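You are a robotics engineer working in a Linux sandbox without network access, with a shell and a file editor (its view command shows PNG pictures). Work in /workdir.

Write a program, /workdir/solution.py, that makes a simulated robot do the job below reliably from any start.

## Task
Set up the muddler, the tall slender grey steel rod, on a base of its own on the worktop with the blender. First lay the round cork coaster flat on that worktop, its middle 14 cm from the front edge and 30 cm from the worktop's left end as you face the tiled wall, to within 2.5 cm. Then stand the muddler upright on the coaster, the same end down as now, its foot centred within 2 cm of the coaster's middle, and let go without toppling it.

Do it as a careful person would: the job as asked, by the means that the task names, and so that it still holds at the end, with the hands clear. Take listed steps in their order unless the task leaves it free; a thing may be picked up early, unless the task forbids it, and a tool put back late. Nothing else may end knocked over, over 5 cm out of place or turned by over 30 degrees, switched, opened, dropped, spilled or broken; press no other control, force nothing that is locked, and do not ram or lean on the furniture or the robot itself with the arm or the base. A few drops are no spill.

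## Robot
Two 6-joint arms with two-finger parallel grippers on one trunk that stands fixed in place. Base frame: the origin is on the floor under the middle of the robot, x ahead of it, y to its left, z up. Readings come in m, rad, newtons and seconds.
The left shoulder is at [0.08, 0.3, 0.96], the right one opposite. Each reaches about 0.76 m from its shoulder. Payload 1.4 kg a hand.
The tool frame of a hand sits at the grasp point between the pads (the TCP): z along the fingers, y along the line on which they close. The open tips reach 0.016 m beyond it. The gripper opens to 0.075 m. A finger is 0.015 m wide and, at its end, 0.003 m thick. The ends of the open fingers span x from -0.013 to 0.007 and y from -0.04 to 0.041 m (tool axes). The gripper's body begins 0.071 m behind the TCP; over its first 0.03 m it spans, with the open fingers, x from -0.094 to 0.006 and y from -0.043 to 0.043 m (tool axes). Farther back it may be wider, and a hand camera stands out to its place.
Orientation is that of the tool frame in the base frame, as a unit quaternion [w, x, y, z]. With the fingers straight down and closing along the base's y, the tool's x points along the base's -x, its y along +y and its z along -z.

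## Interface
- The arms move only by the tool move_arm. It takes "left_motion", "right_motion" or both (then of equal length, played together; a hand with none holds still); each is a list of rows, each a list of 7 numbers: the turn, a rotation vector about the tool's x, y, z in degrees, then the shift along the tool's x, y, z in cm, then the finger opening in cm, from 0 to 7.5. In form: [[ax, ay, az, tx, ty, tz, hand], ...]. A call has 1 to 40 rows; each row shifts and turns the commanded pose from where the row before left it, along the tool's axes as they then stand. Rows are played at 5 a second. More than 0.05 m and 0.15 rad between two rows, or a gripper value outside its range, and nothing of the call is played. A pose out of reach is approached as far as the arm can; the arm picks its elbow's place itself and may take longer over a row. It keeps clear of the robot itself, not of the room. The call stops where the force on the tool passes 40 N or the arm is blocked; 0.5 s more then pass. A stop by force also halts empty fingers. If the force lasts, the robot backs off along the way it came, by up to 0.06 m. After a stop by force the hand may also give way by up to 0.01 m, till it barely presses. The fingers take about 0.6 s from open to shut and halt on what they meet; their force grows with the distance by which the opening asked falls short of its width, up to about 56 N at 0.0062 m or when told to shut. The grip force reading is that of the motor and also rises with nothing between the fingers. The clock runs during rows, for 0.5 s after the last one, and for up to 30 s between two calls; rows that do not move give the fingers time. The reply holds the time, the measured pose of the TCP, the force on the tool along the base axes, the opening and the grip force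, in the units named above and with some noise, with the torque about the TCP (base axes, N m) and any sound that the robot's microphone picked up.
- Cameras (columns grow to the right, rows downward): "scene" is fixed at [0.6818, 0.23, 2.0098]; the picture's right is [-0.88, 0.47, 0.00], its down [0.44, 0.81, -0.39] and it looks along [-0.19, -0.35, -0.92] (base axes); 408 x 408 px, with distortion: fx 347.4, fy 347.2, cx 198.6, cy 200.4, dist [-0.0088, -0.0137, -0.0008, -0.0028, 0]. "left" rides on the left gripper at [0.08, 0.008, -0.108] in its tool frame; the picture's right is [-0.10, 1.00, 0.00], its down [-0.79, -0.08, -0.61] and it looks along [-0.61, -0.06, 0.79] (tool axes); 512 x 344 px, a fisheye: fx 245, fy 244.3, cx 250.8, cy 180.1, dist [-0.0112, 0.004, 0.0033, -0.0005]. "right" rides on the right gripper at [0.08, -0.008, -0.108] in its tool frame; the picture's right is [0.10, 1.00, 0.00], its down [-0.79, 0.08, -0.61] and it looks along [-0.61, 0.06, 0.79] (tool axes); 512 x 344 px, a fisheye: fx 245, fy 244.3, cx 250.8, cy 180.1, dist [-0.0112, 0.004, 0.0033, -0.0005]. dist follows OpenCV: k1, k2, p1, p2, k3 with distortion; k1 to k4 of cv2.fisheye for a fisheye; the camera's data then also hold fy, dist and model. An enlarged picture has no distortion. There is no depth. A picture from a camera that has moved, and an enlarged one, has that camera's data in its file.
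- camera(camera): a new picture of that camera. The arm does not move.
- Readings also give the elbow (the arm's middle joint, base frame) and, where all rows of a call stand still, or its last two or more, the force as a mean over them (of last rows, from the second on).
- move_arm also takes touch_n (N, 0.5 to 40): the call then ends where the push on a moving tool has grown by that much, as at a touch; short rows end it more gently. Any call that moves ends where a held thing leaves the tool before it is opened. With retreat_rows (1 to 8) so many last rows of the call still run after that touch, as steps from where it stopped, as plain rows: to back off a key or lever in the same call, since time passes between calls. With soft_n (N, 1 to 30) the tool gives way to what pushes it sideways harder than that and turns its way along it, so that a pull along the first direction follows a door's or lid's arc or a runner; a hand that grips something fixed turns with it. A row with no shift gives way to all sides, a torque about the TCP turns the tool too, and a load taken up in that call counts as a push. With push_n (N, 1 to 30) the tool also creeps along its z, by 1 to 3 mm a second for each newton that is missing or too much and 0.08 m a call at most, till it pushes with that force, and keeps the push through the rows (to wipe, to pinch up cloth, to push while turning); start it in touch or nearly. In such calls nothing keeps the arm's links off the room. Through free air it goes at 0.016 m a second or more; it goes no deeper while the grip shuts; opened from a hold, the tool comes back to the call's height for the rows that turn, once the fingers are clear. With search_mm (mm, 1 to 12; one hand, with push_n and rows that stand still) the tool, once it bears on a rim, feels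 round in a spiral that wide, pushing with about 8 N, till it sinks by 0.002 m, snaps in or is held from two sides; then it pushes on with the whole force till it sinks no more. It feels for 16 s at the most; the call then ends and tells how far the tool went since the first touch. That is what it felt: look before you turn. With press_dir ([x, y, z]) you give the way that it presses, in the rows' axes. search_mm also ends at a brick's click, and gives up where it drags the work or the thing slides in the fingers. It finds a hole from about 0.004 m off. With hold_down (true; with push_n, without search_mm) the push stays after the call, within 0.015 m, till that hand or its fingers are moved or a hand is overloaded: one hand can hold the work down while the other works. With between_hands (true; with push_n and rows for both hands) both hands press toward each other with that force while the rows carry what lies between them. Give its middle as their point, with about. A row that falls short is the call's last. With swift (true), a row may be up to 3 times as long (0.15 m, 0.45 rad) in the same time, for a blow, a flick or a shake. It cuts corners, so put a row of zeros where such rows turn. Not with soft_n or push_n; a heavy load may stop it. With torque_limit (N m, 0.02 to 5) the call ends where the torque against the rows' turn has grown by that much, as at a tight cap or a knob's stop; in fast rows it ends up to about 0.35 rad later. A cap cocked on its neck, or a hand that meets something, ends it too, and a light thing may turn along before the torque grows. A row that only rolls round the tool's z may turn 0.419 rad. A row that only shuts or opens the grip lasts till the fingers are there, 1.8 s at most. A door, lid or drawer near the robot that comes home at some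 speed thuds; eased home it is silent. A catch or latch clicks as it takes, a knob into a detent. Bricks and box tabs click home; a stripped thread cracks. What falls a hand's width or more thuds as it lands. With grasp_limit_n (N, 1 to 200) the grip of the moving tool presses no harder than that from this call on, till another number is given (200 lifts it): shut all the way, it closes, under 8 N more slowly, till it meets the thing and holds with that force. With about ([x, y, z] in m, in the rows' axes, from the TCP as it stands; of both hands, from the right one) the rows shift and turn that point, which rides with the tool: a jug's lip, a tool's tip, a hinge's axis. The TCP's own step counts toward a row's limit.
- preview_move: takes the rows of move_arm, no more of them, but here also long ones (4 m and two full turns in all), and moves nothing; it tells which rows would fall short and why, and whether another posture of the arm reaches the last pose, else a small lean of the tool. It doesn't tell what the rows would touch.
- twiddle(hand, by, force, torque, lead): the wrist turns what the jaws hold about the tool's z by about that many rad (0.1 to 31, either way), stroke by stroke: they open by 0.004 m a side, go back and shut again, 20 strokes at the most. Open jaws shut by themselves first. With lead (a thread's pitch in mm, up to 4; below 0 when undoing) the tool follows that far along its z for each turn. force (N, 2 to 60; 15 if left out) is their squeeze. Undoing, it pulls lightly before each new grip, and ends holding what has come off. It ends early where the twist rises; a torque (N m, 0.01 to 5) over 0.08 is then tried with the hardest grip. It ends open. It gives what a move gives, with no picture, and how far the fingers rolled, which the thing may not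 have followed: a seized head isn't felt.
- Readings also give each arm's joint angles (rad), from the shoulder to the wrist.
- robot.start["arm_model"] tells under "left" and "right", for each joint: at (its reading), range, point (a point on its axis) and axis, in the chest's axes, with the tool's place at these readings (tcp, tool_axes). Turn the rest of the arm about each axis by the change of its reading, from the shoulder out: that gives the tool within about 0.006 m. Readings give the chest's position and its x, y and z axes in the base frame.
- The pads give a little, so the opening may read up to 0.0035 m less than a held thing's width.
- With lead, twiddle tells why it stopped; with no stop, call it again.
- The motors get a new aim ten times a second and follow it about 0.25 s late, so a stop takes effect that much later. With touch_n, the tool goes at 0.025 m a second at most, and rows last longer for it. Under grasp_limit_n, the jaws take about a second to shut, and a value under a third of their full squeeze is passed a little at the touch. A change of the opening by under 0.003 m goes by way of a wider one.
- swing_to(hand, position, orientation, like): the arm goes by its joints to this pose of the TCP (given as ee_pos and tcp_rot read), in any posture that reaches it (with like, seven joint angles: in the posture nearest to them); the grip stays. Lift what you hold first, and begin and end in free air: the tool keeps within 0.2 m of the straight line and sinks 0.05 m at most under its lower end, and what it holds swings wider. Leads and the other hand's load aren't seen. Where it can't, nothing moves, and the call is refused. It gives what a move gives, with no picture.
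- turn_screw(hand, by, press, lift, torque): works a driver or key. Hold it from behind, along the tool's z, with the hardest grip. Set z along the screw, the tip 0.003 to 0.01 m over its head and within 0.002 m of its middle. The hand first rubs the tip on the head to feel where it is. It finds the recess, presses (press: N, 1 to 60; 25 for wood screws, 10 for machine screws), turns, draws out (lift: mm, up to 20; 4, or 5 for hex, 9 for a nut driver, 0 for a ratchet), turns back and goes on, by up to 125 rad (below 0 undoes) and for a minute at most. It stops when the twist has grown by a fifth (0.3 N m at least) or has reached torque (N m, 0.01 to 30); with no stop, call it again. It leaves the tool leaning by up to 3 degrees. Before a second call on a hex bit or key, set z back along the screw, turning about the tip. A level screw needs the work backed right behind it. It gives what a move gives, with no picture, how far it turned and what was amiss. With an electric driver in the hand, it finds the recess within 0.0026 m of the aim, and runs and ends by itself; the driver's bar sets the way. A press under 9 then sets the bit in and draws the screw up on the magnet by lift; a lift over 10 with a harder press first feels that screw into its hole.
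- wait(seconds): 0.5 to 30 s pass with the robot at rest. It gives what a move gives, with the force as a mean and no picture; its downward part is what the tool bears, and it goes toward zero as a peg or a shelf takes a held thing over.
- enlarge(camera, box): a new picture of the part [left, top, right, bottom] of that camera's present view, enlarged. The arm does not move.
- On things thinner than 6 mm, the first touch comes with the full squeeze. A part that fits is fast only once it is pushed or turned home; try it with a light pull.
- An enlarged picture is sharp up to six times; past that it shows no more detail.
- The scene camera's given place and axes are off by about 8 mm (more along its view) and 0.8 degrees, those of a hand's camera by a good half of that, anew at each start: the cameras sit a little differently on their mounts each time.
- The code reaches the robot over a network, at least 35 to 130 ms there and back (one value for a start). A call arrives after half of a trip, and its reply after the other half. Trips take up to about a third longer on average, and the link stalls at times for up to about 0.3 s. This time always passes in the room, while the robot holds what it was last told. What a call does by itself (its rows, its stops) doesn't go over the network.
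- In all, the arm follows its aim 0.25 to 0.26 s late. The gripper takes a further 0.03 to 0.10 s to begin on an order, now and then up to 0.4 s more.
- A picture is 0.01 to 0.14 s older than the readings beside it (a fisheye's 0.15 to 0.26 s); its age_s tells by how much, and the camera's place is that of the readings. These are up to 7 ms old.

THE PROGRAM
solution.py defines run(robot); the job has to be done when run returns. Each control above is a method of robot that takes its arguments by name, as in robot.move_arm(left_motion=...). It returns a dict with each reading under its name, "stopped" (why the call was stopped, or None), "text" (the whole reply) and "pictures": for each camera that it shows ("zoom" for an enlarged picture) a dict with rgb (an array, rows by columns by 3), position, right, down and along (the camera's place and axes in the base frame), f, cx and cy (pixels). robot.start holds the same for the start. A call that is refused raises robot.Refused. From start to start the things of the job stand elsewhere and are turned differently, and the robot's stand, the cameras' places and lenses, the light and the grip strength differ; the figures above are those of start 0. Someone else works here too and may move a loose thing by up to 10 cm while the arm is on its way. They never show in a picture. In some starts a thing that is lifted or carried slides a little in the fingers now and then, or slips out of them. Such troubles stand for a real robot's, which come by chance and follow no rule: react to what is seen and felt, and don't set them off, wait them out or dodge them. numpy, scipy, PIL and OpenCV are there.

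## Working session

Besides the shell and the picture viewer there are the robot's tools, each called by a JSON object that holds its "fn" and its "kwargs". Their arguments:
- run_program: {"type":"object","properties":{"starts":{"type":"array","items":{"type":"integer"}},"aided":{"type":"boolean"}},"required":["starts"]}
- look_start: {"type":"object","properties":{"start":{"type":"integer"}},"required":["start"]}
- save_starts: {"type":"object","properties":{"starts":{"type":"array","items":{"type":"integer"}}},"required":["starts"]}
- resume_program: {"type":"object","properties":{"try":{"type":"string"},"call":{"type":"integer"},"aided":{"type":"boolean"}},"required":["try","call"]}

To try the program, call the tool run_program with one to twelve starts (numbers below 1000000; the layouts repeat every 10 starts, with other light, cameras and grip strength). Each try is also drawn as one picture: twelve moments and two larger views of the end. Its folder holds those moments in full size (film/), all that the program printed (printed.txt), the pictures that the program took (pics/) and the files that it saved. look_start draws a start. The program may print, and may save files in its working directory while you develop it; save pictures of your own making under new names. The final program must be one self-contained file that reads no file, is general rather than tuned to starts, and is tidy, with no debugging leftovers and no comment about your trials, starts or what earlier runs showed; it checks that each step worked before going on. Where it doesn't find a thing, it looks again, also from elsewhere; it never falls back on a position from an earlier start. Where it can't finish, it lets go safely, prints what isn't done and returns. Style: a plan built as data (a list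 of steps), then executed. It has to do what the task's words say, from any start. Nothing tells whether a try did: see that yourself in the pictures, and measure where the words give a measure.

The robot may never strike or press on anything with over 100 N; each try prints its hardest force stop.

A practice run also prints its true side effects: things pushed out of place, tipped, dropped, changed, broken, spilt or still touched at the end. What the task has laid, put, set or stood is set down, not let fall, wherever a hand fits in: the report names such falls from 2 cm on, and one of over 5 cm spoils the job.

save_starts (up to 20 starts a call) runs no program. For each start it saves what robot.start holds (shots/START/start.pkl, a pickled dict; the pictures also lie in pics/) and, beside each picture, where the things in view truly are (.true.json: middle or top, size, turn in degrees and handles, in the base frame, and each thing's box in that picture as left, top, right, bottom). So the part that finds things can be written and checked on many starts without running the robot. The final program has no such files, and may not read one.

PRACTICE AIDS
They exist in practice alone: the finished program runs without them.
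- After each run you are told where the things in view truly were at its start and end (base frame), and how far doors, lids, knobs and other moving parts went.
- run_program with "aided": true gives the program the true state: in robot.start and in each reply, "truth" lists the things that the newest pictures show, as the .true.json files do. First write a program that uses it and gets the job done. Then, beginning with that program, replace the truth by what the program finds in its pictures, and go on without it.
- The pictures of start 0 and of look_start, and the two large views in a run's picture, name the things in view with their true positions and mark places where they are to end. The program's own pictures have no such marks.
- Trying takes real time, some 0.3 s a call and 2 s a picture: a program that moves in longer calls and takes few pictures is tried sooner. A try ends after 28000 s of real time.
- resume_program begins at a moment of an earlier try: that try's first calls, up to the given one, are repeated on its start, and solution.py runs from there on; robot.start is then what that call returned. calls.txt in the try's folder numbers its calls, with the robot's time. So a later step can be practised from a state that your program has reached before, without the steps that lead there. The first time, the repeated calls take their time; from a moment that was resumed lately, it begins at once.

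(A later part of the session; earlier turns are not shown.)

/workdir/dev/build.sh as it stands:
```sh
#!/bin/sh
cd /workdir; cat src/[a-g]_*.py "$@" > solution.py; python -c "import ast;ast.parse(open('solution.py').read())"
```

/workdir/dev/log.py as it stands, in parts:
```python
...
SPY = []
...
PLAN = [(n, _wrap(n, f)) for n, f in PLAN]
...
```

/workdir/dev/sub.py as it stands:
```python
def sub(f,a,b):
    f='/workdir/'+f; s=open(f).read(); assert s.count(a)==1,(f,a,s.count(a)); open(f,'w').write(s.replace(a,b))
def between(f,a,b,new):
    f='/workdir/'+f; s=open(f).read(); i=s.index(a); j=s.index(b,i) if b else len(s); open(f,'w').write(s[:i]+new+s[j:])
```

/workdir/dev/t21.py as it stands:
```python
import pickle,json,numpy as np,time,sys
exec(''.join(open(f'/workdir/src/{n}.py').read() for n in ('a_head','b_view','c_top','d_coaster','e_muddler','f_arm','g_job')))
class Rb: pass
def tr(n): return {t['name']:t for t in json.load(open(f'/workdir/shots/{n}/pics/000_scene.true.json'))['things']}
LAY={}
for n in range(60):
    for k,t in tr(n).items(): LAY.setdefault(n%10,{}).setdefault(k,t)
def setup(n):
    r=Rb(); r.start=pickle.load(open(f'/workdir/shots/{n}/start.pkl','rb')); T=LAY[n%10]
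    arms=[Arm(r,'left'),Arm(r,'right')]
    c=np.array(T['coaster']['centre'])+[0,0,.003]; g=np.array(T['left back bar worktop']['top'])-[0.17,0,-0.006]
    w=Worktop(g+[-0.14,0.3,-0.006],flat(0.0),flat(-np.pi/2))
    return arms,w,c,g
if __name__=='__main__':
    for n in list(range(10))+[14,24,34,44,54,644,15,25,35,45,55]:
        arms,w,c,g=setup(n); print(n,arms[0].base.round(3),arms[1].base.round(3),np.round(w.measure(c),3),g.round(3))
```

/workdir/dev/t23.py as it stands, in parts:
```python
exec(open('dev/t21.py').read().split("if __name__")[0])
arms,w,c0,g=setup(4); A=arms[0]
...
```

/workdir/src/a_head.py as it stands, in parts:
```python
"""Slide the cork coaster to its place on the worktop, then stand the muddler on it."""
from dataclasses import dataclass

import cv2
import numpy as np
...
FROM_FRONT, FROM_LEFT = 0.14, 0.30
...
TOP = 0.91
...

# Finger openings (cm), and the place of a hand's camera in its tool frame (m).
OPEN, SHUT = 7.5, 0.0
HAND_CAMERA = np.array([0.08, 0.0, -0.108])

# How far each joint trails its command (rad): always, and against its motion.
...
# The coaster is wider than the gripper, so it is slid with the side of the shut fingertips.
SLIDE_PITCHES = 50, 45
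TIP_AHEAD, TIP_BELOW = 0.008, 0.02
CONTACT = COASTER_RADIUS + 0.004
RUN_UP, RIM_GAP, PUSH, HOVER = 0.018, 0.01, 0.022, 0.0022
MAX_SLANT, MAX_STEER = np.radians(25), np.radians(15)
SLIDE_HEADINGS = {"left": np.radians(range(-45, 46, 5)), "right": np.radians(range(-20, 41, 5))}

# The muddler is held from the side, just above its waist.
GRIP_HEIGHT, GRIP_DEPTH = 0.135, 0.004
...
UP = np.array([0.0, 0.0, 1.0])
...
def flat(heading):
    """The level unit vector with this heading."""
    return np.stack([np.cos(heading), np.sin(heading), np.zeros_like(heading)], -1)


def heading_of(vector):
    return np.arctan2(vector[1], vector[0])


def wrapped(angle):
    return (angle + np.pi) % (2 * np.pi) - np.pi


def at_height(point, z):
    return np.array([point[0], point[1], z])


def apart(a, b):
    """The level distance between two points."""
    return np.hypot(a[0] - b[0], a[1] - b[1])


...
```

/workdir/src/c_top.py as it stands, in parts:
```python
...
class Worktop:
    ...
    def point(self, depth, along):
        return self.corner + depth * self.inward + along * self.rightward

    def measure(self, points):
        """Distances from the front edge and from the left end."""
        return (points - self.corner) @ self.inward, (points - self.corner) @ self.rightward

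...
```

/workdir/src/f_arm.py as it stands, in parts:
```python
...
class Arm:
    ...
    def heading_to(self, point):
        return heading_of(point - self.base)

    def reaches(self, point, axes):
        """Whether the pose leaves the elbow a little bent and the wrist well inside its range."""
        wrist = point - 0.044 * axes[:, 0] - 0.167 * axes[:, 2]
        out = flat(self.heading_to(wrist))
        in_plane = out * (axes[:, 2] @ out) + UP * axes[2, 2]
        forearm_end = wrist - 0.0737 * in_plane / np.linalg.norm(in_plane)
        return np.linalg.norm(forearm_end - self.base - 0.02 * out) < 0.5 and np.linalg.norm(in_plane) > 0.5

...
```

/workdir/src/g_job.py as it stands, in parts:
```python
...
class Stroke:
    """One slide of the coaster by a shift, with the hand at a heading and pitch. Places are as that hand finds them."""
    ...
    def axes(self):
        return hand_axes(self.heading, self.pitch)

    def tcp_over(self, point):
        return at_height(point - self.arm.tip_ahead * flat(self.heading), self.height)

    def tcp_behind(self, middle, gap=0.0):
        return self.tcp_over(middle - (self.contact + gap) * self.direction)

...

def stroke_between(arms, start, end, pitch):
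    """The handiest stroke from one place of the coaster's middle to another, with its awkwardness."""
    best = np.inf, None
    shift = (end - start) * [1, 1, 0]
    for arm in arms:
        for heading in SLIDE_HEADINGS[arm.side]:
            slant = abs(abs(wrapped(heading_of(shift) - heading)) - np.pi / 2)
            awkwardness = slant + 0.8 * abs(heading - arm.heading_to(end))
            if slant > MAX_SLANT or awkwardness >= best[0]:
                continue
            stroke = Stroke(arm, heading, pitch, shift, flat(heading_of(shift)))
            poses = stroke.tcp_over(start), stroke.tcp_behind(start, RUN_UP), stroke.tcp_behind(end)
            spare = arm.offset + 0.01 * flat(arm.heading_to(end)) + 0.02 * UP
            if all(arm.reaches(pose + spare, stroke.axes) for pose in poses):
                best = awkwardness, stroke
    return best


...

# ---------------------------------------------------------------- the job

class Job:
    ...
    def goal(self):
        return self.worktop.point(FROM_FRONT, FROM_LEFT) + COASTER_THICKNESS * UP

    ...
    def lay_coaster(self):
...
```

{"fn": "resume_program", "kwargs": {"try": "026_start644", "call": 42, "aided": true}}

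```text
start 644: the program ran to its end; ended at 260 s after 225 calls; force stops 0; side effects: none; picture: runs/028_start644/film.png
truly, at the start (base frame, m): coaster middle [0.489, 0.075, 0.913], turned 91.0 degrees; left back bar worktop top [0.688, -0.123, 0.91], turned -90.0 degrees; steel muddler middle [0.642, -0.353, 1.012], turned -130.0 degrees; sponge middle [0.49, -0.28, 0.926]; blender speed dial middle [0.619, -0.046, 0.995], turned to 0.0 degrees (shut 0.0, open 120.0); back bar cupboard door middle [0.427, -0.098, 0.515], turned to 0.0 degrees (shut 0.0, open 94.0)
truly, at the end (base frame, m): coaster middle [0.52, -0.113, 0.913], turned 82.0 degrees; left back bar worktop top [0.688, -0.123, 0.91], turned -90.0 degrees; steel muddler middle [0.517, -0.115, 1.018], turned -101.0 degrees; sponge middle [0.49, -0.28, 0.926]; blender speed dial middle [0.619, -0.046, 0.995], turned to 0.0 degrees (shut 0.0, open 120.0)
truly, parts that move: blender speed dial turns from 0 (shut) to 120 (open) degrees: 0 at the start, 0 to 0 on the way, 0 at the end; back bar cupboard door turns from 0 (shut) to 94 (open) degrees: 0 at the start, 0 to 0 on the way, 0 at the end; tap spout turns from 0 (shut) to 60 (open) degrees: 0 at the start, 0 to 0 on the way, 0 at the end
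STROKE left p=50 h=-25 shift=[-38. -69.]
STROKE right p=50 h=5 shift=[-13. -70.]
foot [10.  6.] true [8. 3.] tilt 1
lean -1.7
foot [-1. -1.] true [ 0. -2.] tilt 2
lean 0.6
foot [-3. -1.] true [-3. -2.] tilt 0
foot [-3. -1.] true [-3. -2.] tilt 0
Done: the muddler stands on the coaster.
```

```bash
cd /workdir && printf '\nSLIDE_PITCHES = (45,)\n' > dev/flat.py && dev/build.sh dev/log.py dev/flat.py; cat dev/zs.py | head -20
```

```text
import sys,glob,re,numpy as np
for r in sorted(sum((glob.glob('runs/'+p) for p in sys.argv[1:]),[])):
    E=[];L=[]
    for l in open(r+'/trace.txt'):
        m=re.search(r'err \[(.*?)\] lift (\S+)',l)
        if m: E.append(np.array(m.group(1).split(),float)); L.append(float(m.group(2)))
    if E:
        E=np.array(E); print(r[5:],len(E),'z err',np.percentile(E[:,2],[0,5,50,95,100]).round(1),'lat',np.percentile(np.hypot(E[:,0],E[:,1]),[50,95,100]).round(1),'lift',np.percentile(L,[0,50,100]).round(1))
```

{"fn": "run_program", "kwargs": {"starts": [8,15,24,39,18], "aided": true}}

```text
start 8: the program ran to its end; ended at 221 s after 237 calls; force stops 0; side effects: none; picture: runs/029_start8/film.png
truly, at the start (base frame, m): coaster middle [0.565, 0.207, 0.913], turned 100.0 degrees; left back bar worktop top [0.738, -0.023, 0.91], turned -90.0 degrees; steel muddler middle [0.716, -0.307, 1.012], turned 160.0 degrees; sponge middle [0.54, -0.18, 0.926]
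truly, at the end (base frame, m): coaster middle [0.571, -0.021, 0.913], turned 88.0 degrees; left back bar worktop top [0.738, -0.023, 0.91], turned -90.0 degrees; steel muddler middle [0.567, -0.021, 1.018], turned -170.0 degrees; sponge middle [0.54, -0.18, 0.926]
truly, parts that move: blender speed dial turns from 0 (shut) to 120 (open) degrees: 0 at the start, 0 to 0 on the way, 0 at the end; back bar cupboard door turns from 0 (shut) to 94 (open) degrees: 0 at the start, 0 to 0 on the way, 0 at the end; tap spout turns from 0 (shut) to 60 (open) degrees: 0 at the start, 0 to 0 on the way, 0 at the end
STROKE left p=45 h=0 shift=[   3. -228.]
Looking for the coaster again: the coaster has been moved
STROKE left p=45 h=15 shift=[  68. -233.]
foot [9. 8.] true [6. 7.] tilt 1
lean -2.0
foot [-3.  1.] true [-2.  2.] tilt 1
lean 0.6
foot [-4. -0.] true [-4.  0.] tilt 0
foot [-2.  1.] true [-4.  0.] tilt 0
Done: the muddler stands on the coaster.

start 15: the program ran to its end; ended at 184 s after 187 calls; force stops 0; side effects: none; picture: runs/029_start15/film.png
truly, at the start (base frame, m): coaster middle [0.536, 0.185, 0.913], turned -41.0 degrees; left back bar worktop top [0.738, -0.023, 0.91], turned -90.0 degrees; steel muddler middle [0.707, -0.119, 1.012], turned -36.0 degrees; sponge middle [0.54, -0.18, 0.926]; blender speed dial middle [0.669, 0.054, 0.995], turned to 0.0 degrees (shut 0.0, open 120.0)
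truly, at the end (base frame, m): coaster middle [0.567, -0.015, 0.913], turned -46.0 degrees; left back bar worktop top [0.738, -0.023, 0.91], turned -90.0 degrees; steel muddler middle [0.572, -0.014, 1.018], turned -22.0 degrees; sponge middle [0.54, -0.18, 0.926]; blender speed dial middle [0.669, 0.054, 0.995], turned to 0.0 degrees (shut 0.0, open 120.0)
truly, parts that move: blender speed dial turns from 0 (shut) to 120 (open) degrees: 0 at the start, 0 to 0 on the way, 0 at the end; back bar cupboard door turns from 0 (shut) to 94 (open) degrees: 0 at the start, 0 to 0 on the way, 0 at the end
STROKE left p=45 h=5 shift=[  34. -205.]
foot [5. 5.] true [3. 0.] tilt 1
lean -2.3
foot [7. 2.] true [5. 1.] tilt 0
foot [7. 3.] true [5. 1.] tilt 0
Done: the muddler stands on the coaster.

start 24: the program ran to its end; ended at 193 s after 214 calls; force stops 0; side effects: none; picture: runs/029_start24/film.png
truly, at the start (base frame, m): coaster middle [0.489, 0.075, 0.913], turned 91.0 degrees; left back bar worktop top [0.688, -0.123, 0.91], turned -90.0 degrees; steel muddler middle [0.642, -0.353, 1.012], turned -130.0 degrees; sponge middle [0.49, -0.28, 0.926]; blender speed dial middle [0.619, -0.046, 0.995], turned to 0.0 degrees (shut 0.0, open 120.0); back bar cupboard door middle [0.427, -0.098, 0.515], turned to 0.0 degrees (shut 0.0, open 94.0)
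truly, at the end (base frame, m): coaster middle [0.52, -0.124, 0.913], turned 89.0 degrees; left back bar worktop top [0.688, -0.123, 0.91], turned -90.0 degrees; steel muddler middle [0.518, -0.128, 1.018], turned -113.0 degrees; sponge middle [0.49, -0.28, 0.926]; blender speed dial middle [0.619, -0.046, 0.995], turned to 0.0 degrees (shut 0.0, open 120.0)
truly, parts that move: blender speed dial turns from 0 (shut) to 120 (open) degrees: 0 at the start, 0 to 0 on the way, 0 at the end; back bar cupboard door turns from 0 (shut) to 94 (open) degrees: 0 at the start, 0 to 0 on the way, 0 at the end; tap spout turns from 0 (shut) to 60 (open) degrees: 0 at the start, 0 to 0 on the way, 0 at the end
STROKE right p=45 h=30 shift=[  30. -197.]
foot [ 8. 11.] true [7. 6.] tilt 2
lean -2.6
foot [-1. -1.] true [ 1. -4.] tilt 2
lean 0.6
foot [-4. -0.] true [-2. -4.] tilt 0
foot [-3. -3.] true [-2. -4.] tilt 0
Done: the muddler stands on the coaster.

start 39: the program ran to its end; ended at 187 s after 186 calls; force stops 0; side effects: none; picture: runs/029_start39/film.png
truly, at the start (base frame, m): coaster middle [0.489, 0.008, 0.913], turned 151.0 degrees; left back bar worktop top [0.688, -0.073, 0.91], turned -90.0 degrees; steel muddler middle [0.623, -0.263, 1.012], turned 103.0 degrees; sponge middle [0.49, -0.23, 0.926]; blender speed dial middle [0.619, 0.004, 0.995], turned to 0.0 degrees (shut 0.0, open 120.0); blender middle [0.71, 0.02, 0.985], turned -80.0 degrees
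truly, at the end (base frame, m): coaster middle [0.517, -0.074, 0.913], turned 157.0 degrees; left back bar worktop top [0.688, -0.073, 0.91], turned -90.0 degrees; steel muddler middle [0.511, -0.075, 1.018], turned 125.0 degrees; sponge middle [0.49, -0.23, 0.926]; blender speed dial middle [0.619, 0.004, 0.995], turned to 0.7 degrees (shut 0.0, open 120.0)
truly, parts that move: blender speed dial turns from 0 (shut) to 120 (open) degrees: 0 at the start, 0 to 0.8 on the way, 0.7 at the end; back bar cupboard door turns from 0 (shut) to 94 (open) degrees: 0 at the start, 0 to 0 on the way, 0 at the end
STROKE right p=45 h=25 shift=[ 31. -79.]
Looking for the coaster again: the coaster has been moved
STROKE left p=45 h=-45 shift=[-29. -28.]
foot [10.  4.] true [7. 4.] tilt 1
lean -1.1
foot [-4. -1.] true [-5.  0.] tilt 1
lean 0.0
foot [-3. -2.] true [-6. -1.] tilt 0
foot [-5. -1.] true [-6. -1.] tilt 0
Done: the muddler stands on the coaster.

start 18: the program ran to its end; ended at 212 s after 212 calls; force stops 0; side effects: none; picture: runs/029_start18/film.png
truly, at the start (base frame, m): coaster middle [0.565, 0.207, 0.913], turned 100.0 degrees; left back bar worktop top [0.738, -0.023, 0.91], turned -90.0 degrees; steel muddler middle [0.716, -0.307, 1.012], turned 160.0 degrees; sponge middle [0.54, -0.18, 0.926]
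truly, at the end (base frame, m): coaster middle [0.566, -0.015, 0.913], turned 86.0 degrees; left back bar worktop top [0.738, -0.023, 0.91], turned -90.0 degrees; steel muddler middle [0.562, -0.015, 1.018], turned -172.0 degrees; sponge middle [0.54, -0.18, 0.926]
truly, parts that move: blender speed dial turns from 0 (shut) to 120 (open) degrees: 0 at the start, 0 to 0 on the way, 0 at the end; back bar cupboard door turns from 0 (shut) to 94 (open) degrees: 0 at the start, 0 to 0 on the way, 0 at the end; tap spout turns from 0 (shut) to 60 (open) degrees: 0 at the start, 0 to 0 on the way, 0 at the end
STROKE left p=45 h=0 shift=[  -1. -226.]
foot [6. 8.] true [1. 8.] tilt 1
lean -1.1
foot [-2.  0.] true [-4.  1.] tilt 1
lean 0.6
foot [-2.  0.] true [-4.  0.] tilt 0
foot [-2.  1.] true [-4.  0.] tilt 0
Done: the muddler stands on the coaster.
```

```bash
cd /workdir && python dev/zs.py '029*' '028*' '022*'; awk '/STROKE left/{f=1} f' runs/029_start39/trace.txt | grep -v -E "PICTURE|fit" | cut -c1-150 | sed -n '1,2p;11,24p'
```

```text
022_start23 79 z err [-4.2 -3.2 -0.8  2.2  2.6] lat [ 2.1  4.6 15.9] lift [-1.7 -0.2  5. ]
022_start33 58 z err [-2.6 -2.1 -0.2  1.4  4.5] lat [ 0.7  5.5 21.7] lift [-2.1 -0.4  5. ]
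022_start53 52 z err [-1.9 -1.6 -0.4  0.9  3.1] lat [1.5 3.7 4.7] lift [-3.  -1.6  0. ]
028_start644 51 z err [-6.9 -3.1 -0.1  1.9  4.8] lat [3.4 6.5 7. ] lift [-3.  -1.   4.1]
029_start15 48 z err [-1.9 -1.6 -0.6  1.   2.5] lat [1.1 2.5 3.4] lift [-3. -3.  0.]
029_start18 55 z err [-1.9 -1.6 -0.9  1.   2.6] lat [1.6 4.9 6.3] lift [-3.  -2.5  0. ]
029_start24 59 z err [-2.7 -1.9  0.1  1.8  2.9] lat [2.8 4.8 6. ] lift [-3.  -2.9  0. ]
029_start39 21 z err [-3.6 -1.6  0.   2.5  3.5] lat [3.2 5.4 6.5] lift [-2.6 -1.4  0.4]
029_start8 56 z err [-1.7 -1.6 -0.6  1.3  1.4] lat [1.2 3.1 4.7] lift [-3.  -2.4  0. ]
STROKE left p=45 h=-45 shift=[-29. -28.]
42 l 49.0 [ 0.5111 -0.0134  1.0082] lag [-0.  4.  2.] F [-8.6, 6.6, -4.1] 0.0 35.1 | C [0.549, -0.043] M ([0.623, -0.263, 1.012], 0, [0.91, 1.115])   
53 l 57.7 [ 0.5342 -0.0404  0.9463] lag [-0. -0.  9.] F [1.4, -1.0, 3.4] 0.0 34.8 | C [0.549, -0.043] M ([0.623, -0.263, 1.012], 0, [0.91, 1.115])   
54 l 58.5 [ 0.5346 -0.0404  0.9426] lag [ 0. -0.  9.] F [0.8, -0.4, 2.3] 0.0 36.0 | C [0.549, -0.043] M ([0.623, -0.263, 1.012], 0, [0.91, 1.115])   
55 l 59.3 [ 0.5371 -0.0427  0.9426] lag [ 3. -2. 13.] F [5.7, -2.6, 3.7] 0.0 35.5 | C [0.549, -0.043] M ([0.623, -0.263, 1.012], 0, [0.91, 1.115])   
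56 l 60.1 [ 0.5394 -0.0437  0.9424] lag [ 5. -3. 17.] F [2.2, -1.6, 3.4] 0.0 35.5 | C [0.549, -0.043] M ([0.623, -0.263, 1.012], 0, [0.91, 1.115])   
59 l 62.6 [ 0.5389 -0.0433  0.9689] lag [-0.  0.  4.] F [-8.5, 5.4, -4.1] 0.0 35.0 | C [0.549, -0.043] M ([0.623, -0.263, 1.012], 0, [0.91, 1.115])   
60 l 64.2 [0.5853 0.0075 0.9631] lag [-1. -2.  4.] F [-10.9, 4.4, -2.7] 0.0 35.6 | C [0.549, -0.043] M ([0.623, -0.263, 1.012], 0, [0.91, 1.115])   
61 l 65.2 [0.5863 0.0082 0.9541] err [ 0.3 -0.8  3.5] lift 0.0 tip 8 se | C [0.549, -0.043] M ([0.623, -0.263, 1.012], 0, [0.91, 1.115])  
62 l 66.0 [0.5861 0.0085 0.9501] err [ 0.1 -0.5 -0.5] lift -1.4 tip 8 se | C [0.549, -0.043] M ([0.623, -0.263, 1.012], 0, [0.91, 1.115])  
63 l 67.0 [0.5857 0.0086 0.94  ] err [-0.3 -0.4 -3.6] lift -1.4 tip 8 se | C [0.549, -0.043] M ([0.623, -0.263, 1.012], 0, [0.91, 1.115])  
64 l 67.8 [0.5862 0.0082 0.9389] err [ 0.2 -0.8  0.3] lift -1.4 tip 8 se | C [0.549, -0.043] M ([0.623, -0.263, 1.012], 0, [0.91, 1.115])  
65 l 68.8 [0.583  0.0035 0.9382] err [ 2.5  0.7 -0.4] lift -1.5 tip 8 pu | C [0.549, -0.043] M ([0.623, -0.263, 1.012], 0, [0.91, 1.115])  
66 l 69.6 [ 0.5791 -0.0001  0.9371] err [ 4.4  2.6 -1.5] lift -1.5 tip 8 pu | C [0.549, -0.043] M ([0.623, -0.263, 1.012], 0, [0.91, 1.115])  
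67 l 70.4 [ 0.5747 -0.0049  0.937 ] err [ 5.7  3.2 -1.6] lift -1.1 tip 8 pu | C [0.549, -0.043] M ([0.623, -0.263, 1.012], 0, [0.91, 1.115])  
68 l 71.2 [ 0.5679 -0.0129  0.9372] err [ 4.7  0.7 -1.4] lift -0.0 tip 8 pu | C [0.543, -0.052] M ([0.623, -0.263, 1.012], 0, [0.91, 1.115])  
```

```bash
cd /workdir && cp -r src dev/src_before_clear && python - <<'EOF'
exec(open('dev/sub.py').read())
s=open('src/g_job.py').read()
a=s.index('def stroke_between('); b=s.index('# ---------------------------------------------------------------- the job')
new='''def stroke_between(arms, worktop, start, end):
    """The handiest stroke from one place of the coaster's middle to another, with its awkwardness."""
    best = np.inf, None
    shift = (end - start) * [1, 1, 0]
    for arm, pitch in product(arms, SLIDE_PITCHES):
        for heading in SLIDE_HEADINGS[arm.side]:
            slant = abs(abs(wrapped(heading_of(shift) - heading)) - np.pi / 2)
            awkwardness = slant + 0.8 * abs(heading - arm.heading_to(end)) + 0.15 * (max(SLIDE_PITCHES) - pitch)
            if slant > MAX_SLANT or awkwardness >= best[0]:
                continue
            stroke = Stroke(arm, heading, pitch, shift, flat(heading_of(shift)))
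            poses = np.array([stroke.tcp_over(start), stroke.tcp_behind(start, RUN_UP), stroke.tcp_behind(end)])
            depth = worktop.measure(poses[:, None] + GRIPPER_CORNERS @ stroke.axes.T)[0].max()
            awkwardness += 80 * max(0.0, depth - FREE_DEPTH)
            spare = arm.offset + 0.01 * flat(arm.heading_to(end)) + 0.02 * UP
            if awkwardness < best[0] and all(arm.reaches(pose + spare, stroke.axes) for pose in poses):
                best = awkwardness, stroke
    return best


def next_stroke(arms, worktop, start, goal):
    """The stroke to the goal or, where that is handier, the first of two that meet near the front edge."""
    awkwardness, stroke = stroke_between(arms, worktop, start, goal)
    best = awkwardness + 10 * apart(start, goal), stroke
    for depth, along in product(np.arange(0.07, FROM_FRONT + 0.021, 0.01), np.arange(0.08, FROM_LEFT + 0.021, 0.015)):
        via = at_height(worktop.point(depth, along), goal[2])
        detour = 1.0 + 10 * (apart(start, via) + apart(via, goal))
        if detour < best[0] and min(apart(start, via), apart(via, goal)) > 0.02:
            first, stroke = stroke_between(arms, worktop, start, via)
            if detour + first < best[0]:
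                second = stroke_between(arms, worktop, via, goal)[0]
                best = min(best, (detour + first + second, stroke), key=lambda choice: choice[0])
    return best[1]


'''
open('src/g_job.py','w').write(s[:a]+new+s[b:])
sub('src/a_head.py','from dataclasses import dataclass\n','from dataclasses import dataclass\nfrom itertools import product\n')
sub('src/a_head.py','''# Finger openings (cm), and the place of a hand's camera in its tool frame (m).
OPEN, SHUT = 7.5, 0.0
HAND_CAMERA = np.array([0.08, 0.0, -0.108])
''','''# Finger openings (cm); a hand's camera and the outer corners of the gripper's body in the tool frame (m).
OPEN, SHUT = 7.5, 0.0
HAND_CAMERA = np.array([0.08, 0.0, -0.108])
GRIPPER_CORNERS = np.array([[-0.094, -0.043, -0.071], [-0.094, 0.043, -0.071]])
''')
sub('src/a_head.py','''SLIDE_PITCHES = 50, 45
''','''# A flatter hand reaches farther, but brings its camera nearer to the worktop.
SLIDE_PITCHES = 50, 45
''')
sub('src/a_head.py','''# The muddler is held from the side''','''# The gripper keeps to this strip along the front edge as far as it can: the blender stands behind it.
FREE_DEPTH = 0.2

# The muddler is held from the side''')
EOF
cat > dev/t24.py <<'EOF'
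import sys
SRC=sys.argv[2] if len(sys.argv)>2 else 'src'
exec(open('dev/t21.py').read().split("if __name__")[0].replace('/workdir/src/','/workdir/'+SRC+'/'))
import multiprocessing as mp
BODY=np.array([[x,y,-0.071] for x in np.linspace(-0.094,0.006,11) for y in np.linspace(-0.043,0.043,7)]+[[0,0,0.016]])
def clearance(w,k,c):
    P=np.vstack([np.linspace(k.tcp_behind(c,RUN_UP),k.tcp_behind(c+k.shift),12),k.tcp_over(c)]); P[:,2]=TOP+0.014
    P=np.vstack([P,P+0.02*UP]); Q=(P[:,None]+BODY@k.axes.T).reshape(-1,3); d,a=w.measure(Q)
    base=np.hypot(d-0.332,a-0.207)-0.083
    dial=np.hypot(np.maximum(0,0.238-d),np.maximum(0,np.hypot(a-0.223,Q[:,2]-0.995)-0.02))
    return min(base.min(),dial.min())
def cover(n):
    arms,w,c0,g=setup(n)
    for a in arms: a.offset=np.array([float(sys.argv[1]),-float(sys.argv[1])*(1 if a.side=='left' else -1),0])
    rows=[]; T=0
    for depth in np.arange(0.23,0.12,-0.02):
        s='%.2f '%depth
        for along in np.arange(0.04,0.37,0.02):
            c=at_height(w.point(depth,along),g[2])
            if apart(c,c0)>0.105 and apart(c,g)>0.04: s+='  '; continue
            if np.hypot(depth-0.332,along-0.207)<0.14: s+=' B'; continue
            cl=1
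            for i in range(6):
                if apart(c,g)<0.012: s+='%2d'%min(9,np.floor(cl*100)); break
                t=time.time(); k=next_stroke(arms,w,c,g); T=max(T,time.time()-t)
                if k is None: s+=' X'; break
                cl=min(cl,clearance(w,k,c)); c=c+k.shift
            else: s+=' L'
        rows.append(s)
    k=next_stroke(arms,w,c0,g)
    return ['%-39s'%('layout %d %s%d h%.0f %s %.1fs'%(n,k.arm.side[0],k.pitch,np.degrees(k.heading),'direct' if apart(c0+k.shift,g)<1e-6 else 'via',T))]+rows
with mp.Pool(2) as p: R=p.map(cover,(4,5,8,7,9,3))
for b in (R[:3],R[3:]):
    for line in zip(*b): print('|'.join(line))
EOF
python dev/t24.py 0.005 dev/src_before_clear; python dev/t24.py 0.005
```

```text
layout 4 l50 h-30 via 1.8s             |layout 5 l50 h0 direct 2.0s            |layout 8 l50 h-5 direct 2.0s           
0.23                                   |0.23                                   |0.23  X X X X                          
0.21      6 5 4                        |0.21      6 5                          |0.21  6 6 6 5 5 B                      
0.19  9 9 8 7 6 5 4                    |0.19  6 6 5 5 5 6                      |0.19  6 6 5 5 5 6 5                    
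0.17  9 9 9 9 8 6 6 4         6 6 7    |0.17  7 7 7 6 6 6 6           X 7 5    |0.17  7 7 7 6 6 6 6           X 7 5    
0.15  9 9 9 9 9 8 7 5         4 9 9    |0.15  7 7 7 7 7 7 7 7         4 9 9    |0.15  7 7 7 7 7 7 7           4 9 9    
0.13  9 9 9 9 9 9 8 8 8       9 9 9    |0.13  8 8 8 8 8 8 8 8         5 9 9    |0.13  8 8 8 8 8 8 8           5 9 9    
layout 7 r50 h40 direct 1.3s           |layout 9 r50 h20 direct 1.3s           |layout 3 l50 h15 direct 1.5s           
0.23                                   |0.23                                   |0.23                                   
0.21                                   |0.21                  B B B            |0.21                                   
0.19                                   |0.19              4 3 2 2 3 4 4        |0.19                                   
0.17                    4 2 5 6 4 7    |0.17            6 6 6 5 4 2 5 6 4 7    |0.17                         -3-2 7    
0.15                  7 7 6 6 3 9 9    |0.15            7 7 7 7 7 6 6 3 9 9    |0.15  7 7                     3 9 9    
0.13                8 8 8 9 9 9 9 9 9  |0.13          8 8 8 8 8 8 9 9 9 9 9    |0.13  8 8 8 8                 9 9 9    
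layout 4 l50 h-30 via 2.7s             |layout 5 l50 h0 direct 2.1s            |layout 8 l50 h-5 direct 2.0s           
0.23                                   |0.23                                   |0.23  X X X X                          
0.21      6 5 5                        |0.21      5 4                          |0.21  5 5 5 4 4 B                      
0.19  7 7 7 6 6 6 5                    |0.19  7 6 6 6 5 5                      |0.19  7 6 6 6 5 5 4                    
0.17  7 7 7 7 7 7 7 6         5 5 5    |0.17  7 7 7 6 7 7 7           X 5 6    |0.17  7 7 7 6 7 7 7           X 5 6    
0.15  8 8 8 8 8 8 8 7         4 9 8    |0.15  7 7 7 7 7 7 7 7         5 9 8    |0.15  7 7 7 7 7 7 7           5 9 8    
0.13  9 9 9 9 9 8 9 8 8       9 9 9    |0.13  8 8 8 8 8 8 8 8         9 9 9    |0.13  8 8 8 8 8 8 8           9 9 9    
layout 7 r50 h40 direct 2.0s           |layout 9 r50 h20 direct 2.3s           |layout 3 l50 h15 direct 2.0s           
0.23                                   |0.23                                   |0.23                                   
0.21                                   |0.21                  B B B            |0.21                                   
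0.19                                   |0.19              4 3 2 1 0 4 4        |0.19                                   
0.17                    4 4 5 5 5 5    |0.17            6 6 6 5 4 4 5 5 5 5    |0.17                          5 5 5    
0.15                  7 7 6 6 5 9 8    |0.15            7 7 7 7 7 6 6 5 9 8    |0.15  7 7                     4 9 8    
0.13                8 8 8 9 9 9 9 9 9  |0.13          8 8 8 8 8 8 9 9 9 9 9    |0.13  8 8 8 8                 9 9 9    
```

```bash
cd /workdir && cat > dev/t25.py <<'EOF'
import sys
SRC=sys.argv[1]
exec(open('dev/t21.py').read().split("if __name__")[0].replace('/workdir/src/','/workdir/'+SRC+'/'))
import multiprocessing as mp
def plan(arms,w,c,g):
    out=''
    for i in range(6):
        if apart(c,g)<0.012: break
        k=next_stroke(arms,w,c,g)
        if k is None: return out+'X'
        out+=k.arm.side[0] if k.pitch==50 else k.arm.side[0].upper(); c=c+k.shift
    return out
def cover(n):
    arms,w,c0,g=setup(n); s='%d '%n
    for off in (-0.008,0,0.012):
        for a in arms: a.offset=np.array([off,-off*(1 if a.side=='left' else -1),0])
        s+='%-3s'%plan(arms,w,c0,g)
    for a in arms: a.offset=np.array([0.004,0,0])
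    for r in (0.016,0.03): s+=' | '+' '.join('%-3s'%plan(arms,w,g+r*flat(np.radians(a)),g) for a in range(0,360,30))
    return s
with mp.Pool(2) as p: print('\n'.join(p.map(cover,(0,1,3,4,5,6,7,9))))
EOF
python dev/t25.py dev/src_before_clear; echo; python dev/t25.py src
```

```text
0 l  l  l   | rr  rr  l   r   r   r   ll  l   r   r   r   r   | rl  rl  l   r   r   r   rl  l   r   r   r   r  
1 l  l  l   | lr  l   l   l   r   r   rl  l   l   r   r   rr  | lr  lr  l   l   r   r   rl  l   l   r   r   rl 
3 l  l  l   | lr  l   l   r   r   r   rl  l   l   r   r   r   | lr  l   l   r   r   r   rl  l   l   r   r   r  
4 l  l  lr  | rr  rr  r   r   r   r   rr  rr  r   r   r   r   | rr  rr  rr  r   r   r   rr  rr  r   r   r   r  
5 l  l  l   | RL  Lr  rl  rl  r   r   rr  rr  rr  r   r   rl  | Rl  Rl  L   l   r   r   ll  l   r   r   r   RL 
6 l  l  l   | lr  l   l   r   r   r   rl  l   l   r   r   r   | lr  lr  l   r   r   r   rl  l   l   r   r   r  
7 r  r  r   | rr  rr  l   r   r   r   ll  l   r   r   r   r   | rl  rl  l   r   r   r   rl  l   r   r   r   r  
9 r  r  r   | rr  rr  l   r   r   r   ll  l   r   r   r   r   | rl  rl  l   r   r   r   rl  l   r   r   r   r  

0 l  l  l   | rl  rl  L   r   r   r   ll  l   r   r   R   rl  | rl  rl  L   r   r   r   rl  l   r   r   R   rl 
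1 l  l  l   | rl  rl  L   l   r   r   rl  l   l   r   R   rl  | Rl  Rl  L   l   r   r   rl  l   l   r   R   Rl 
3 l  l  l   | rl  rl  L   r   r   r   rl  l   l   r   R   rl  | rl  rl  L   r   r   r   rl  l   l   r   R   rl 
4 l  l  lr  | rr  rr  R   r   r   r   rr  rr  r   r   R   rr  | rL  rr  R   r   r   r   rr  L   r   r   R   rr 
5 l  l  l   | Rl  Rl  L   L   r   r   rr  L   L   r   R   rl  | RL  Rl  L   l   r   r   ll  l   r   r   R   Rl 
6 l  l  l   | rl  rl  L   r   r   r   rl  l   l   r   R   rl  | rl  rl  L   r   r   r   rl  l   l   r   R   rl 
7 r  r  r   | rl  rl  L   r   r   r   ll  l   r   r   R   rl  | rl  rl  L   r   r   r   rl  l   r   r   R   rl 
9 r  r  r   | rl  rl  L   r   r   r   ll  l   r   r   R   rl  | rl  rl  L   r   r   r   rl  l   r   r   R   rl 
```

```bash
cd /workdir && sed -i 's/+ 0.15 \* (max(SLIDE_PITCHES) - pitch)/+ 0.3 * (max(SLIDE_PITCHES) - pitch)/' src/g_job.py && python dev/t25.py src && python dev/t24.py 0.005 | grep -v -E "^0.(13|15)" && cat > dev/park.py <<'EOF'

# ---- development only: park the coaster at awkward spots first
def park(job):
    global FROM_FRONT, FROM_LEFT
    for spot in ((0.168, 0.275), (0.14, 0.30), (0.165, 0.32), (0.14, 0.30)):
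        FROM_FRONT, FROM_LEFT = spot
        try: job.lay_coaster()
        except GiveUp as e: print('gave up', e)
        T = SPY[0].truth; print('at', spot, T['coaster']['centre'][:2], 'sponge', T['sponge']['centre'], T['sponge'].get('yaw'))
PLAN[2:] = [('park', park)]
EOF
dev/build.sh dev/log.py dev/park.py
```

```text
0 l  l  l   | rl  rl  l   r   r   r   ll  l   r   r   r   rl  | rl  rl  rl  r   r   r   rl  l   r   r   r   rl 
1 l  l  l   | rl  rl  l   l   r   r   rl  l   l   r   r   rl  | rl  ll  l   l   r   r   rl  l   l   r   r   rl 
3 l  l  l   | rl  rl  l   r   r   r   rl  l   l   r   r   rl  | rl  rl  l   r   r   r   rl  l   l   r   r   rl 
4 l  l  lr  | rr  rr  r   r   r   r   rr  rr  r   r   r   rr  | rr  rr  rr  r   r   r   rr  L   r   r   r   rr 
5 l  l  l   | Rl  Rl  L   L   r   r   rr  L   L   r   r   rl  | Rl  Rl  L   l   r   r   ll  l   r   r   r   Rl 
6 l  l  l   | rl  rl  l   r   r   r   rl  l   l   r   r   rl  | rl  rl  l   r   r   r   rl  l   l   r   r   rl 
7 r  r  r   | rl  rl  l   r   r   r   ll  l   r   r   r   rl  | rl  rl  rl  r   r   r   rl  l   r   r   r   rl 
9 r  r  r   | rl  rl  l   r   r   r   ll  l   r   r   r   rl  | rl  rl  rl  r   r   r   rl  l   r   r   r   rl 
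layout 4 l50 h-30 via 2.8s             |layout 5 l50 h0 direct 2.8s            |layout 8 l50 h-5 direct 2.7s           
0.23                                   |0.23                                   |0.23  X X X X                          
0.21      6 5 5                        |0.21      5 4                          |0.21  5 5 5 4 4 B                      
0.19  7 7 7 6 6 6 5                    |0.19  6 6 6 5 5 5                      |0.19  6 6 6 5 5 5 4                    
0.17  5 5 7 7 7 7 7 6         5 5 5    |0.17  7 7 7 6 6 6 6           X 6 6    |0.17  7 7 7 6 6 6 6           X 6 6    
layout 7 r50 h40 direct 3.1s           |layout 9 r50 h20 direct 3.0s           |layout 3 l50 h15 direct 2.6s           
0.23                                   |0.23                                   |0.23                                   
0.21                                   |0.21                  B B B            |0.21                                   
0.19                                   |0.19              4 3 2 1 0 3 3        |0.19                                   
0.17                    4 3 5 5 5 5    |0.17            6 6 5 5 4 3 5 5 5 5    |0.17                          5 5 5    
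```

{"fn": "run_program", "kwargs": {"starts": [19,35,13], "aided": true}}

```text
start 19: the program ran to its end; ended at 392 s after 414 calls; force stops 0; side effects: none; picture: runs/030_start19/film.png
truly, at the start (base frame, m): coaster middle [0.489, 0.008, 0.913], turned 151.0 degrees; left back bar worktop top [0.688, -0.073, 0.91], turned -90.0 degrees; steel muddler middle [0.623, -0.263, 1.012], turned 103.0 degrees; sponge middle [0.49, -0.23, 0.926]; blender speed dial middle [0.619, 0.004, 0.995], turned to 0.0 degrees (shut 0.0, open 120.0); blender middle [0.71, 0.02, 0.985], turned -80.0 degrees
truly, at the end (base frame, m): coaster middle [0.52, -0.067, 0.913], turned 139.0 degrees; left back bar worktop top [0.688, -0.073, 0.91], turned -90.0 degrees; steel muddler middle [0.623, -0.263, 1.012], turned 103.0 degrees; sponge middle [0.49, -0.23, 0.926]; blender speed dial middle [0.619, 0.004, 0.995], turned to 0.0 degrees (shut 0.0, open 120.0)
truly, parts that move: blender speed dial turns from 0 (shut) to 120 (open) degrees: 0 at the start, 0 to 0 on the way, 0 at the end; back bar cupboard door turns from 0 (shut) to 94 (open) degrees: 0 at the start, 0 to 0 on the way, 0 at the end
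STROKE right p=50 h=40 shift=[ 59. -55.]
Looking for the coaster again: the coaster has been moved
STROKE left p=50 h=5 shift=[  28. -134.]
at (0.168, 0.275) [0.55, -0.047] sponge [0.49, -0.23, 0.926] None
STROKE right p=50 h=5 shift=[-11.  74.]
STROKE left p=50 h=-5 shift=[-21. -99.]
at (0.14, 0.3) [0.52, -0.075] sponge [0.49, -0.23, 0.926] None
STROKE right p=50 h=40 shift=[ 25. -18.]
at (0.165, 0.32) [0.545, -0.092] sponge [0.49, -0.23, 0.926] None
STROKE right p=50 h=5 shift=[-16.  73.]
STROKE left p=50 h=-10 shift=[-11. -56.]
at (0.14, 0.3) [0.52, -0.067] sponge [0.49, -0.23, 0.926] None
Done: the muddler stands on the coaster.

start 35: the program ran to its end; ended at 425 s after 488 calls; force stops 0; side effects: none; picture: runs/030_start35/film.png
truly, at the start (base frame, m): coaster middle [0.536, 0.185, 0.913], turned -41.0 degrees; left back bar worktop top [0.738, -0.023, 0.91], turned -90.0 degrees; steel muddler middle [0.707, -0.119, 1.012], turned -36.0 degrees; sponge middle [0.54, -0.18, 0.926]; blender speed dial middle [0.669, 0.054, 0.995], turned to 0.0 degrees (shut 0.0, open 120.0)
truly, at the end (base frame, m): coaster middle [0.572, -0.017, 0.913], turned -46.0 degrees; left back bar worktop top [0.738, -0.023, 0.91], turned -90.0 degrees; steel muddler middle [0.707, -0.119, 1.012], turned -36.0 degrees; sponge middle [0.54, -0.18, 0.926]; blender speed dial middle [0.669, 0.054, 0.995], turned to 0.0 degrees (shut 0.0, open 120.0)
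truly, parts that move: blender speed dial turns from 0 (shut) to 120 (open) degrees: 0 at the start, 0 to 0 on the way, 0 at the end; back bar cupboard door turns from 0 (shut) to 94 (open) degrees: 0 at the start, 0 to 0 on the way, 0 at the end
STROKE left p=50 h=5 shift=[  65. -179.]
STROKE left p=45 h=-5 shift=[  5. -17.]
at (0.168, 0.275) [0.599, 0.013] sponge [0.54, -0.18, 0.926] None
STROKE right p=45 h=15 shift=[-9. 51.]
STROKE left p=50 h=-10 shift=[-23. -85.]
STROKE left p=45 h=-10 shift=[-11. -25.]
at (0.14, 0.3) [0.577, -0.02] sponge [0.54, -0.18, 0.926] None
STROKE right p=50 h=40 shift=[ 20. -22.]
at (0.165, 0.32) [0.6, -0.038] sponge [0.54, -0.18, 0.926] None
STROKE right p=45 h=0 shift=[-20.  71.]
STROKE left p=50 h=-15 shift=[-13. -52.]
at (0.14, 0.3) [0.572, -0.017] sponge [0.54, -0.18, 0.926] None
Done: the muddler stands on the coaster.

start 13: the program ran to its end; ended at 379 s after 429 calls; force stops 0; side effects: none; picture: runs/030_start13/film.png
truly, at the start (base frame, m): coaster middle [0.377, 0.234, 0.913], turned 180.0 degrees; left back bar worktop top [0.638, -0.023, 0.91], turned -90.0 degrees; steel muddler middle [0.683, -0.154, 1.012], turned 130.0 degrees; sponge middle [0.44, -0.18, 0.926]; blender speed dial middle [0.569, 0.054, 0.995], turned to 0.0 degrees (shut 0.0, open 120.0); blender middle [0.66, 0.07, 0.985], turned -80.0 degrees; blender jug middle [0.664, 0.045, 1.163], turned -80.0 degrees
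truly, at the end (base frame, m): coaster middle [0.469, -0.018, 0.913], turned 157.0 degrees; left back bar worktop top [0.638, -0.023, 0.91], turned -90.0 degrees; steel muddler middle [0.683, -0.154, 1.012], turned 130.0 degrees; sponge middle [0.44, -0.18, 0.926]; blender speed dial middle [0.569, 0.054, 0.995], turned to 0.0 degrees (shut 0.0, open 120.0); blender jug middle [0.664, 0.045, 1.163], turned -80.0 degrees; blender middle [0.66, 0.07, 0.985], turned -80.0 degrees
truly, parts that move: blender speed dial turns from 0 (shut) to 120 (open) degrees: 0 at the start, 0 to 0 on the way, 0 at the end; back bar cupboard door turns from 0 (shut) to 94 (open) degrees: 0 at the start, 0 to 0 on the way, 0 at the end
STROKE left p=50 h=25 shift=[ 122. -227.]
at (0.168, 0.275) [0.5, 0.005] sponge [0.44, -0.18, 0.926] None
STROKE right p=50 h=0 shift=[-13.  74.]
STROKE left p=50 h=0 shift=[-22. -98.]
at (0.14, 0.3) [0.468, -0.02] sponge [0.44, -0.18, 0.926] None
STROKE right p=50 h=40 shift=[ 26. -21.]
at (0.165, 0.32) [0.492, -0.037] sponge [0.44, -0.18, 0.926] None
STROKE right p=50 h=10 shift=[-14.  71.]
STROKE left p=50 h=-10 shift=[ -9. -53.]
at (0.14, 0.3) [0.469, -0.018] sponge [0.44, -0.18, 0.926] None
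Done: the muddler stands on the coaster.
```

```bash
cd /workdir && dev/build.sh && awk 'length>120{print FILENAME": "FNR": "length}' solution.py; grep -n -i -E "truth|open\(|pickle|trial|debug|development" solution.py; cp solution.py dev/final_v3.py; sed -n 1,55p solution.py
```

```text
"""Slide the cork coaster to its place on the worktop, then stand the muddler on it."""
from dataclasses import dataclass
from itertools import product

import cv2
import numpy as np
from scipy.optimize import least_squares
from scipy.spatial.transform import Rotation

# The job: the coaster's middle from the front edge and from the left end (m).
FROM_FRONT, FROM_LEFT = 0.14, 0.30
COASTER_LEEWAY = 0.019
STROKES = 14

# Sizes of the things (m).
TOP = 0.91
COASTER_RADIUS, COASTER_THICKNESS = 0.05, 0.006
MUDDLER_HEIGHT, HEAD_HEIGHT, HEAD_RADIUS, HEAD_BEVEL = 0.205, 0.031, 0.0175, 0.003
MUDDLER_PROFILE = ((HEAD_HEIGHT, 0.033, 0.06, 0.085, 0.11, 0.14, 0.17, 0.183, 0.195),
                   (HEAD_RADIUS, 0.0165, 0.0145, 0.0126, 0.0115, 0.0125, 0.0139, 0.0141, 0.0122))

# Finger openings (cm); a hand's camera and the outer corners of the gripper's body in the tool frame (m).
OPEN, SHUT = 7.5, 0.0
HAND_CAMERA = np.array([0.08, 0.0, -0.108])
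GRIPPER_CORNERS = np.array([[-0.094, -0.043, -0.071], [-0.094, 0.043, -0.071]])

# How far each joint trails its command (rad): always, and against its motion.
JOINT_SAG = np.array([-0.0007, 0.0008, -0.004, 0.0017, 0.0, 0.0])
JOINT_FRICTION = np.array([0.0035, 0.0095, 0.0085, 0.007, 0.005, 0.005])

# The coaster is wider than the gripper, so it is slid with the side of the shut fingertips.
# A flatter hand reaches farther, but brings its camera nearer to the worktop.
SLIDE_PITCHES = 50, 45
TIP_AHEAD, TIP_BELOW = 0.008, 0.02
CONTACT = COASTER_RADIUS + 0.004
RUN_UP, RIM_GAP, PUSH, HOVER = 0.018, 0.01, 0.022, 0.0022
MAX_SLANT, MAX_STEER = np.radians(25), np.radians(15)
SLIDE_HEADINGS = {"left": np.radians(range(-45, 46, 5)), "right": np.radians(range(-20, 41, 5))}

# The gripper keeps to this strip along the front edge as far as it can: the blender stands behind it.
FREE_DEPTH = 0.2

# The muddler is held from the side, just above its waist.
GRIP_HEIGHT, GRIP_DEPTH = 0.135, 0.004
HELD_WIDTHS = 0.018, 0.033
CARRY_HEIGHT = 0.042

# The stops on the way to the grip: how far short of it, and how far off the muddler's place may still be.
APPROACH = (0.15, 0.03), (0.09, 0.012), (0.045, 0.006), (0.0, 0.004)

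# Where the right hand looks for the muddler from: ahead of and beside its shoulder, and its heading in degrees.
LOOKOUTS = (0.27, 0.18, -10), (0.27, -0.10, 20), (0.24, 0.0, 0), (0.22, -0.18, 25), (0.26, 0.10, 10), (0.2, 0.25, -20)

UP = np.array([0.0, 0.0, 1.0])
```

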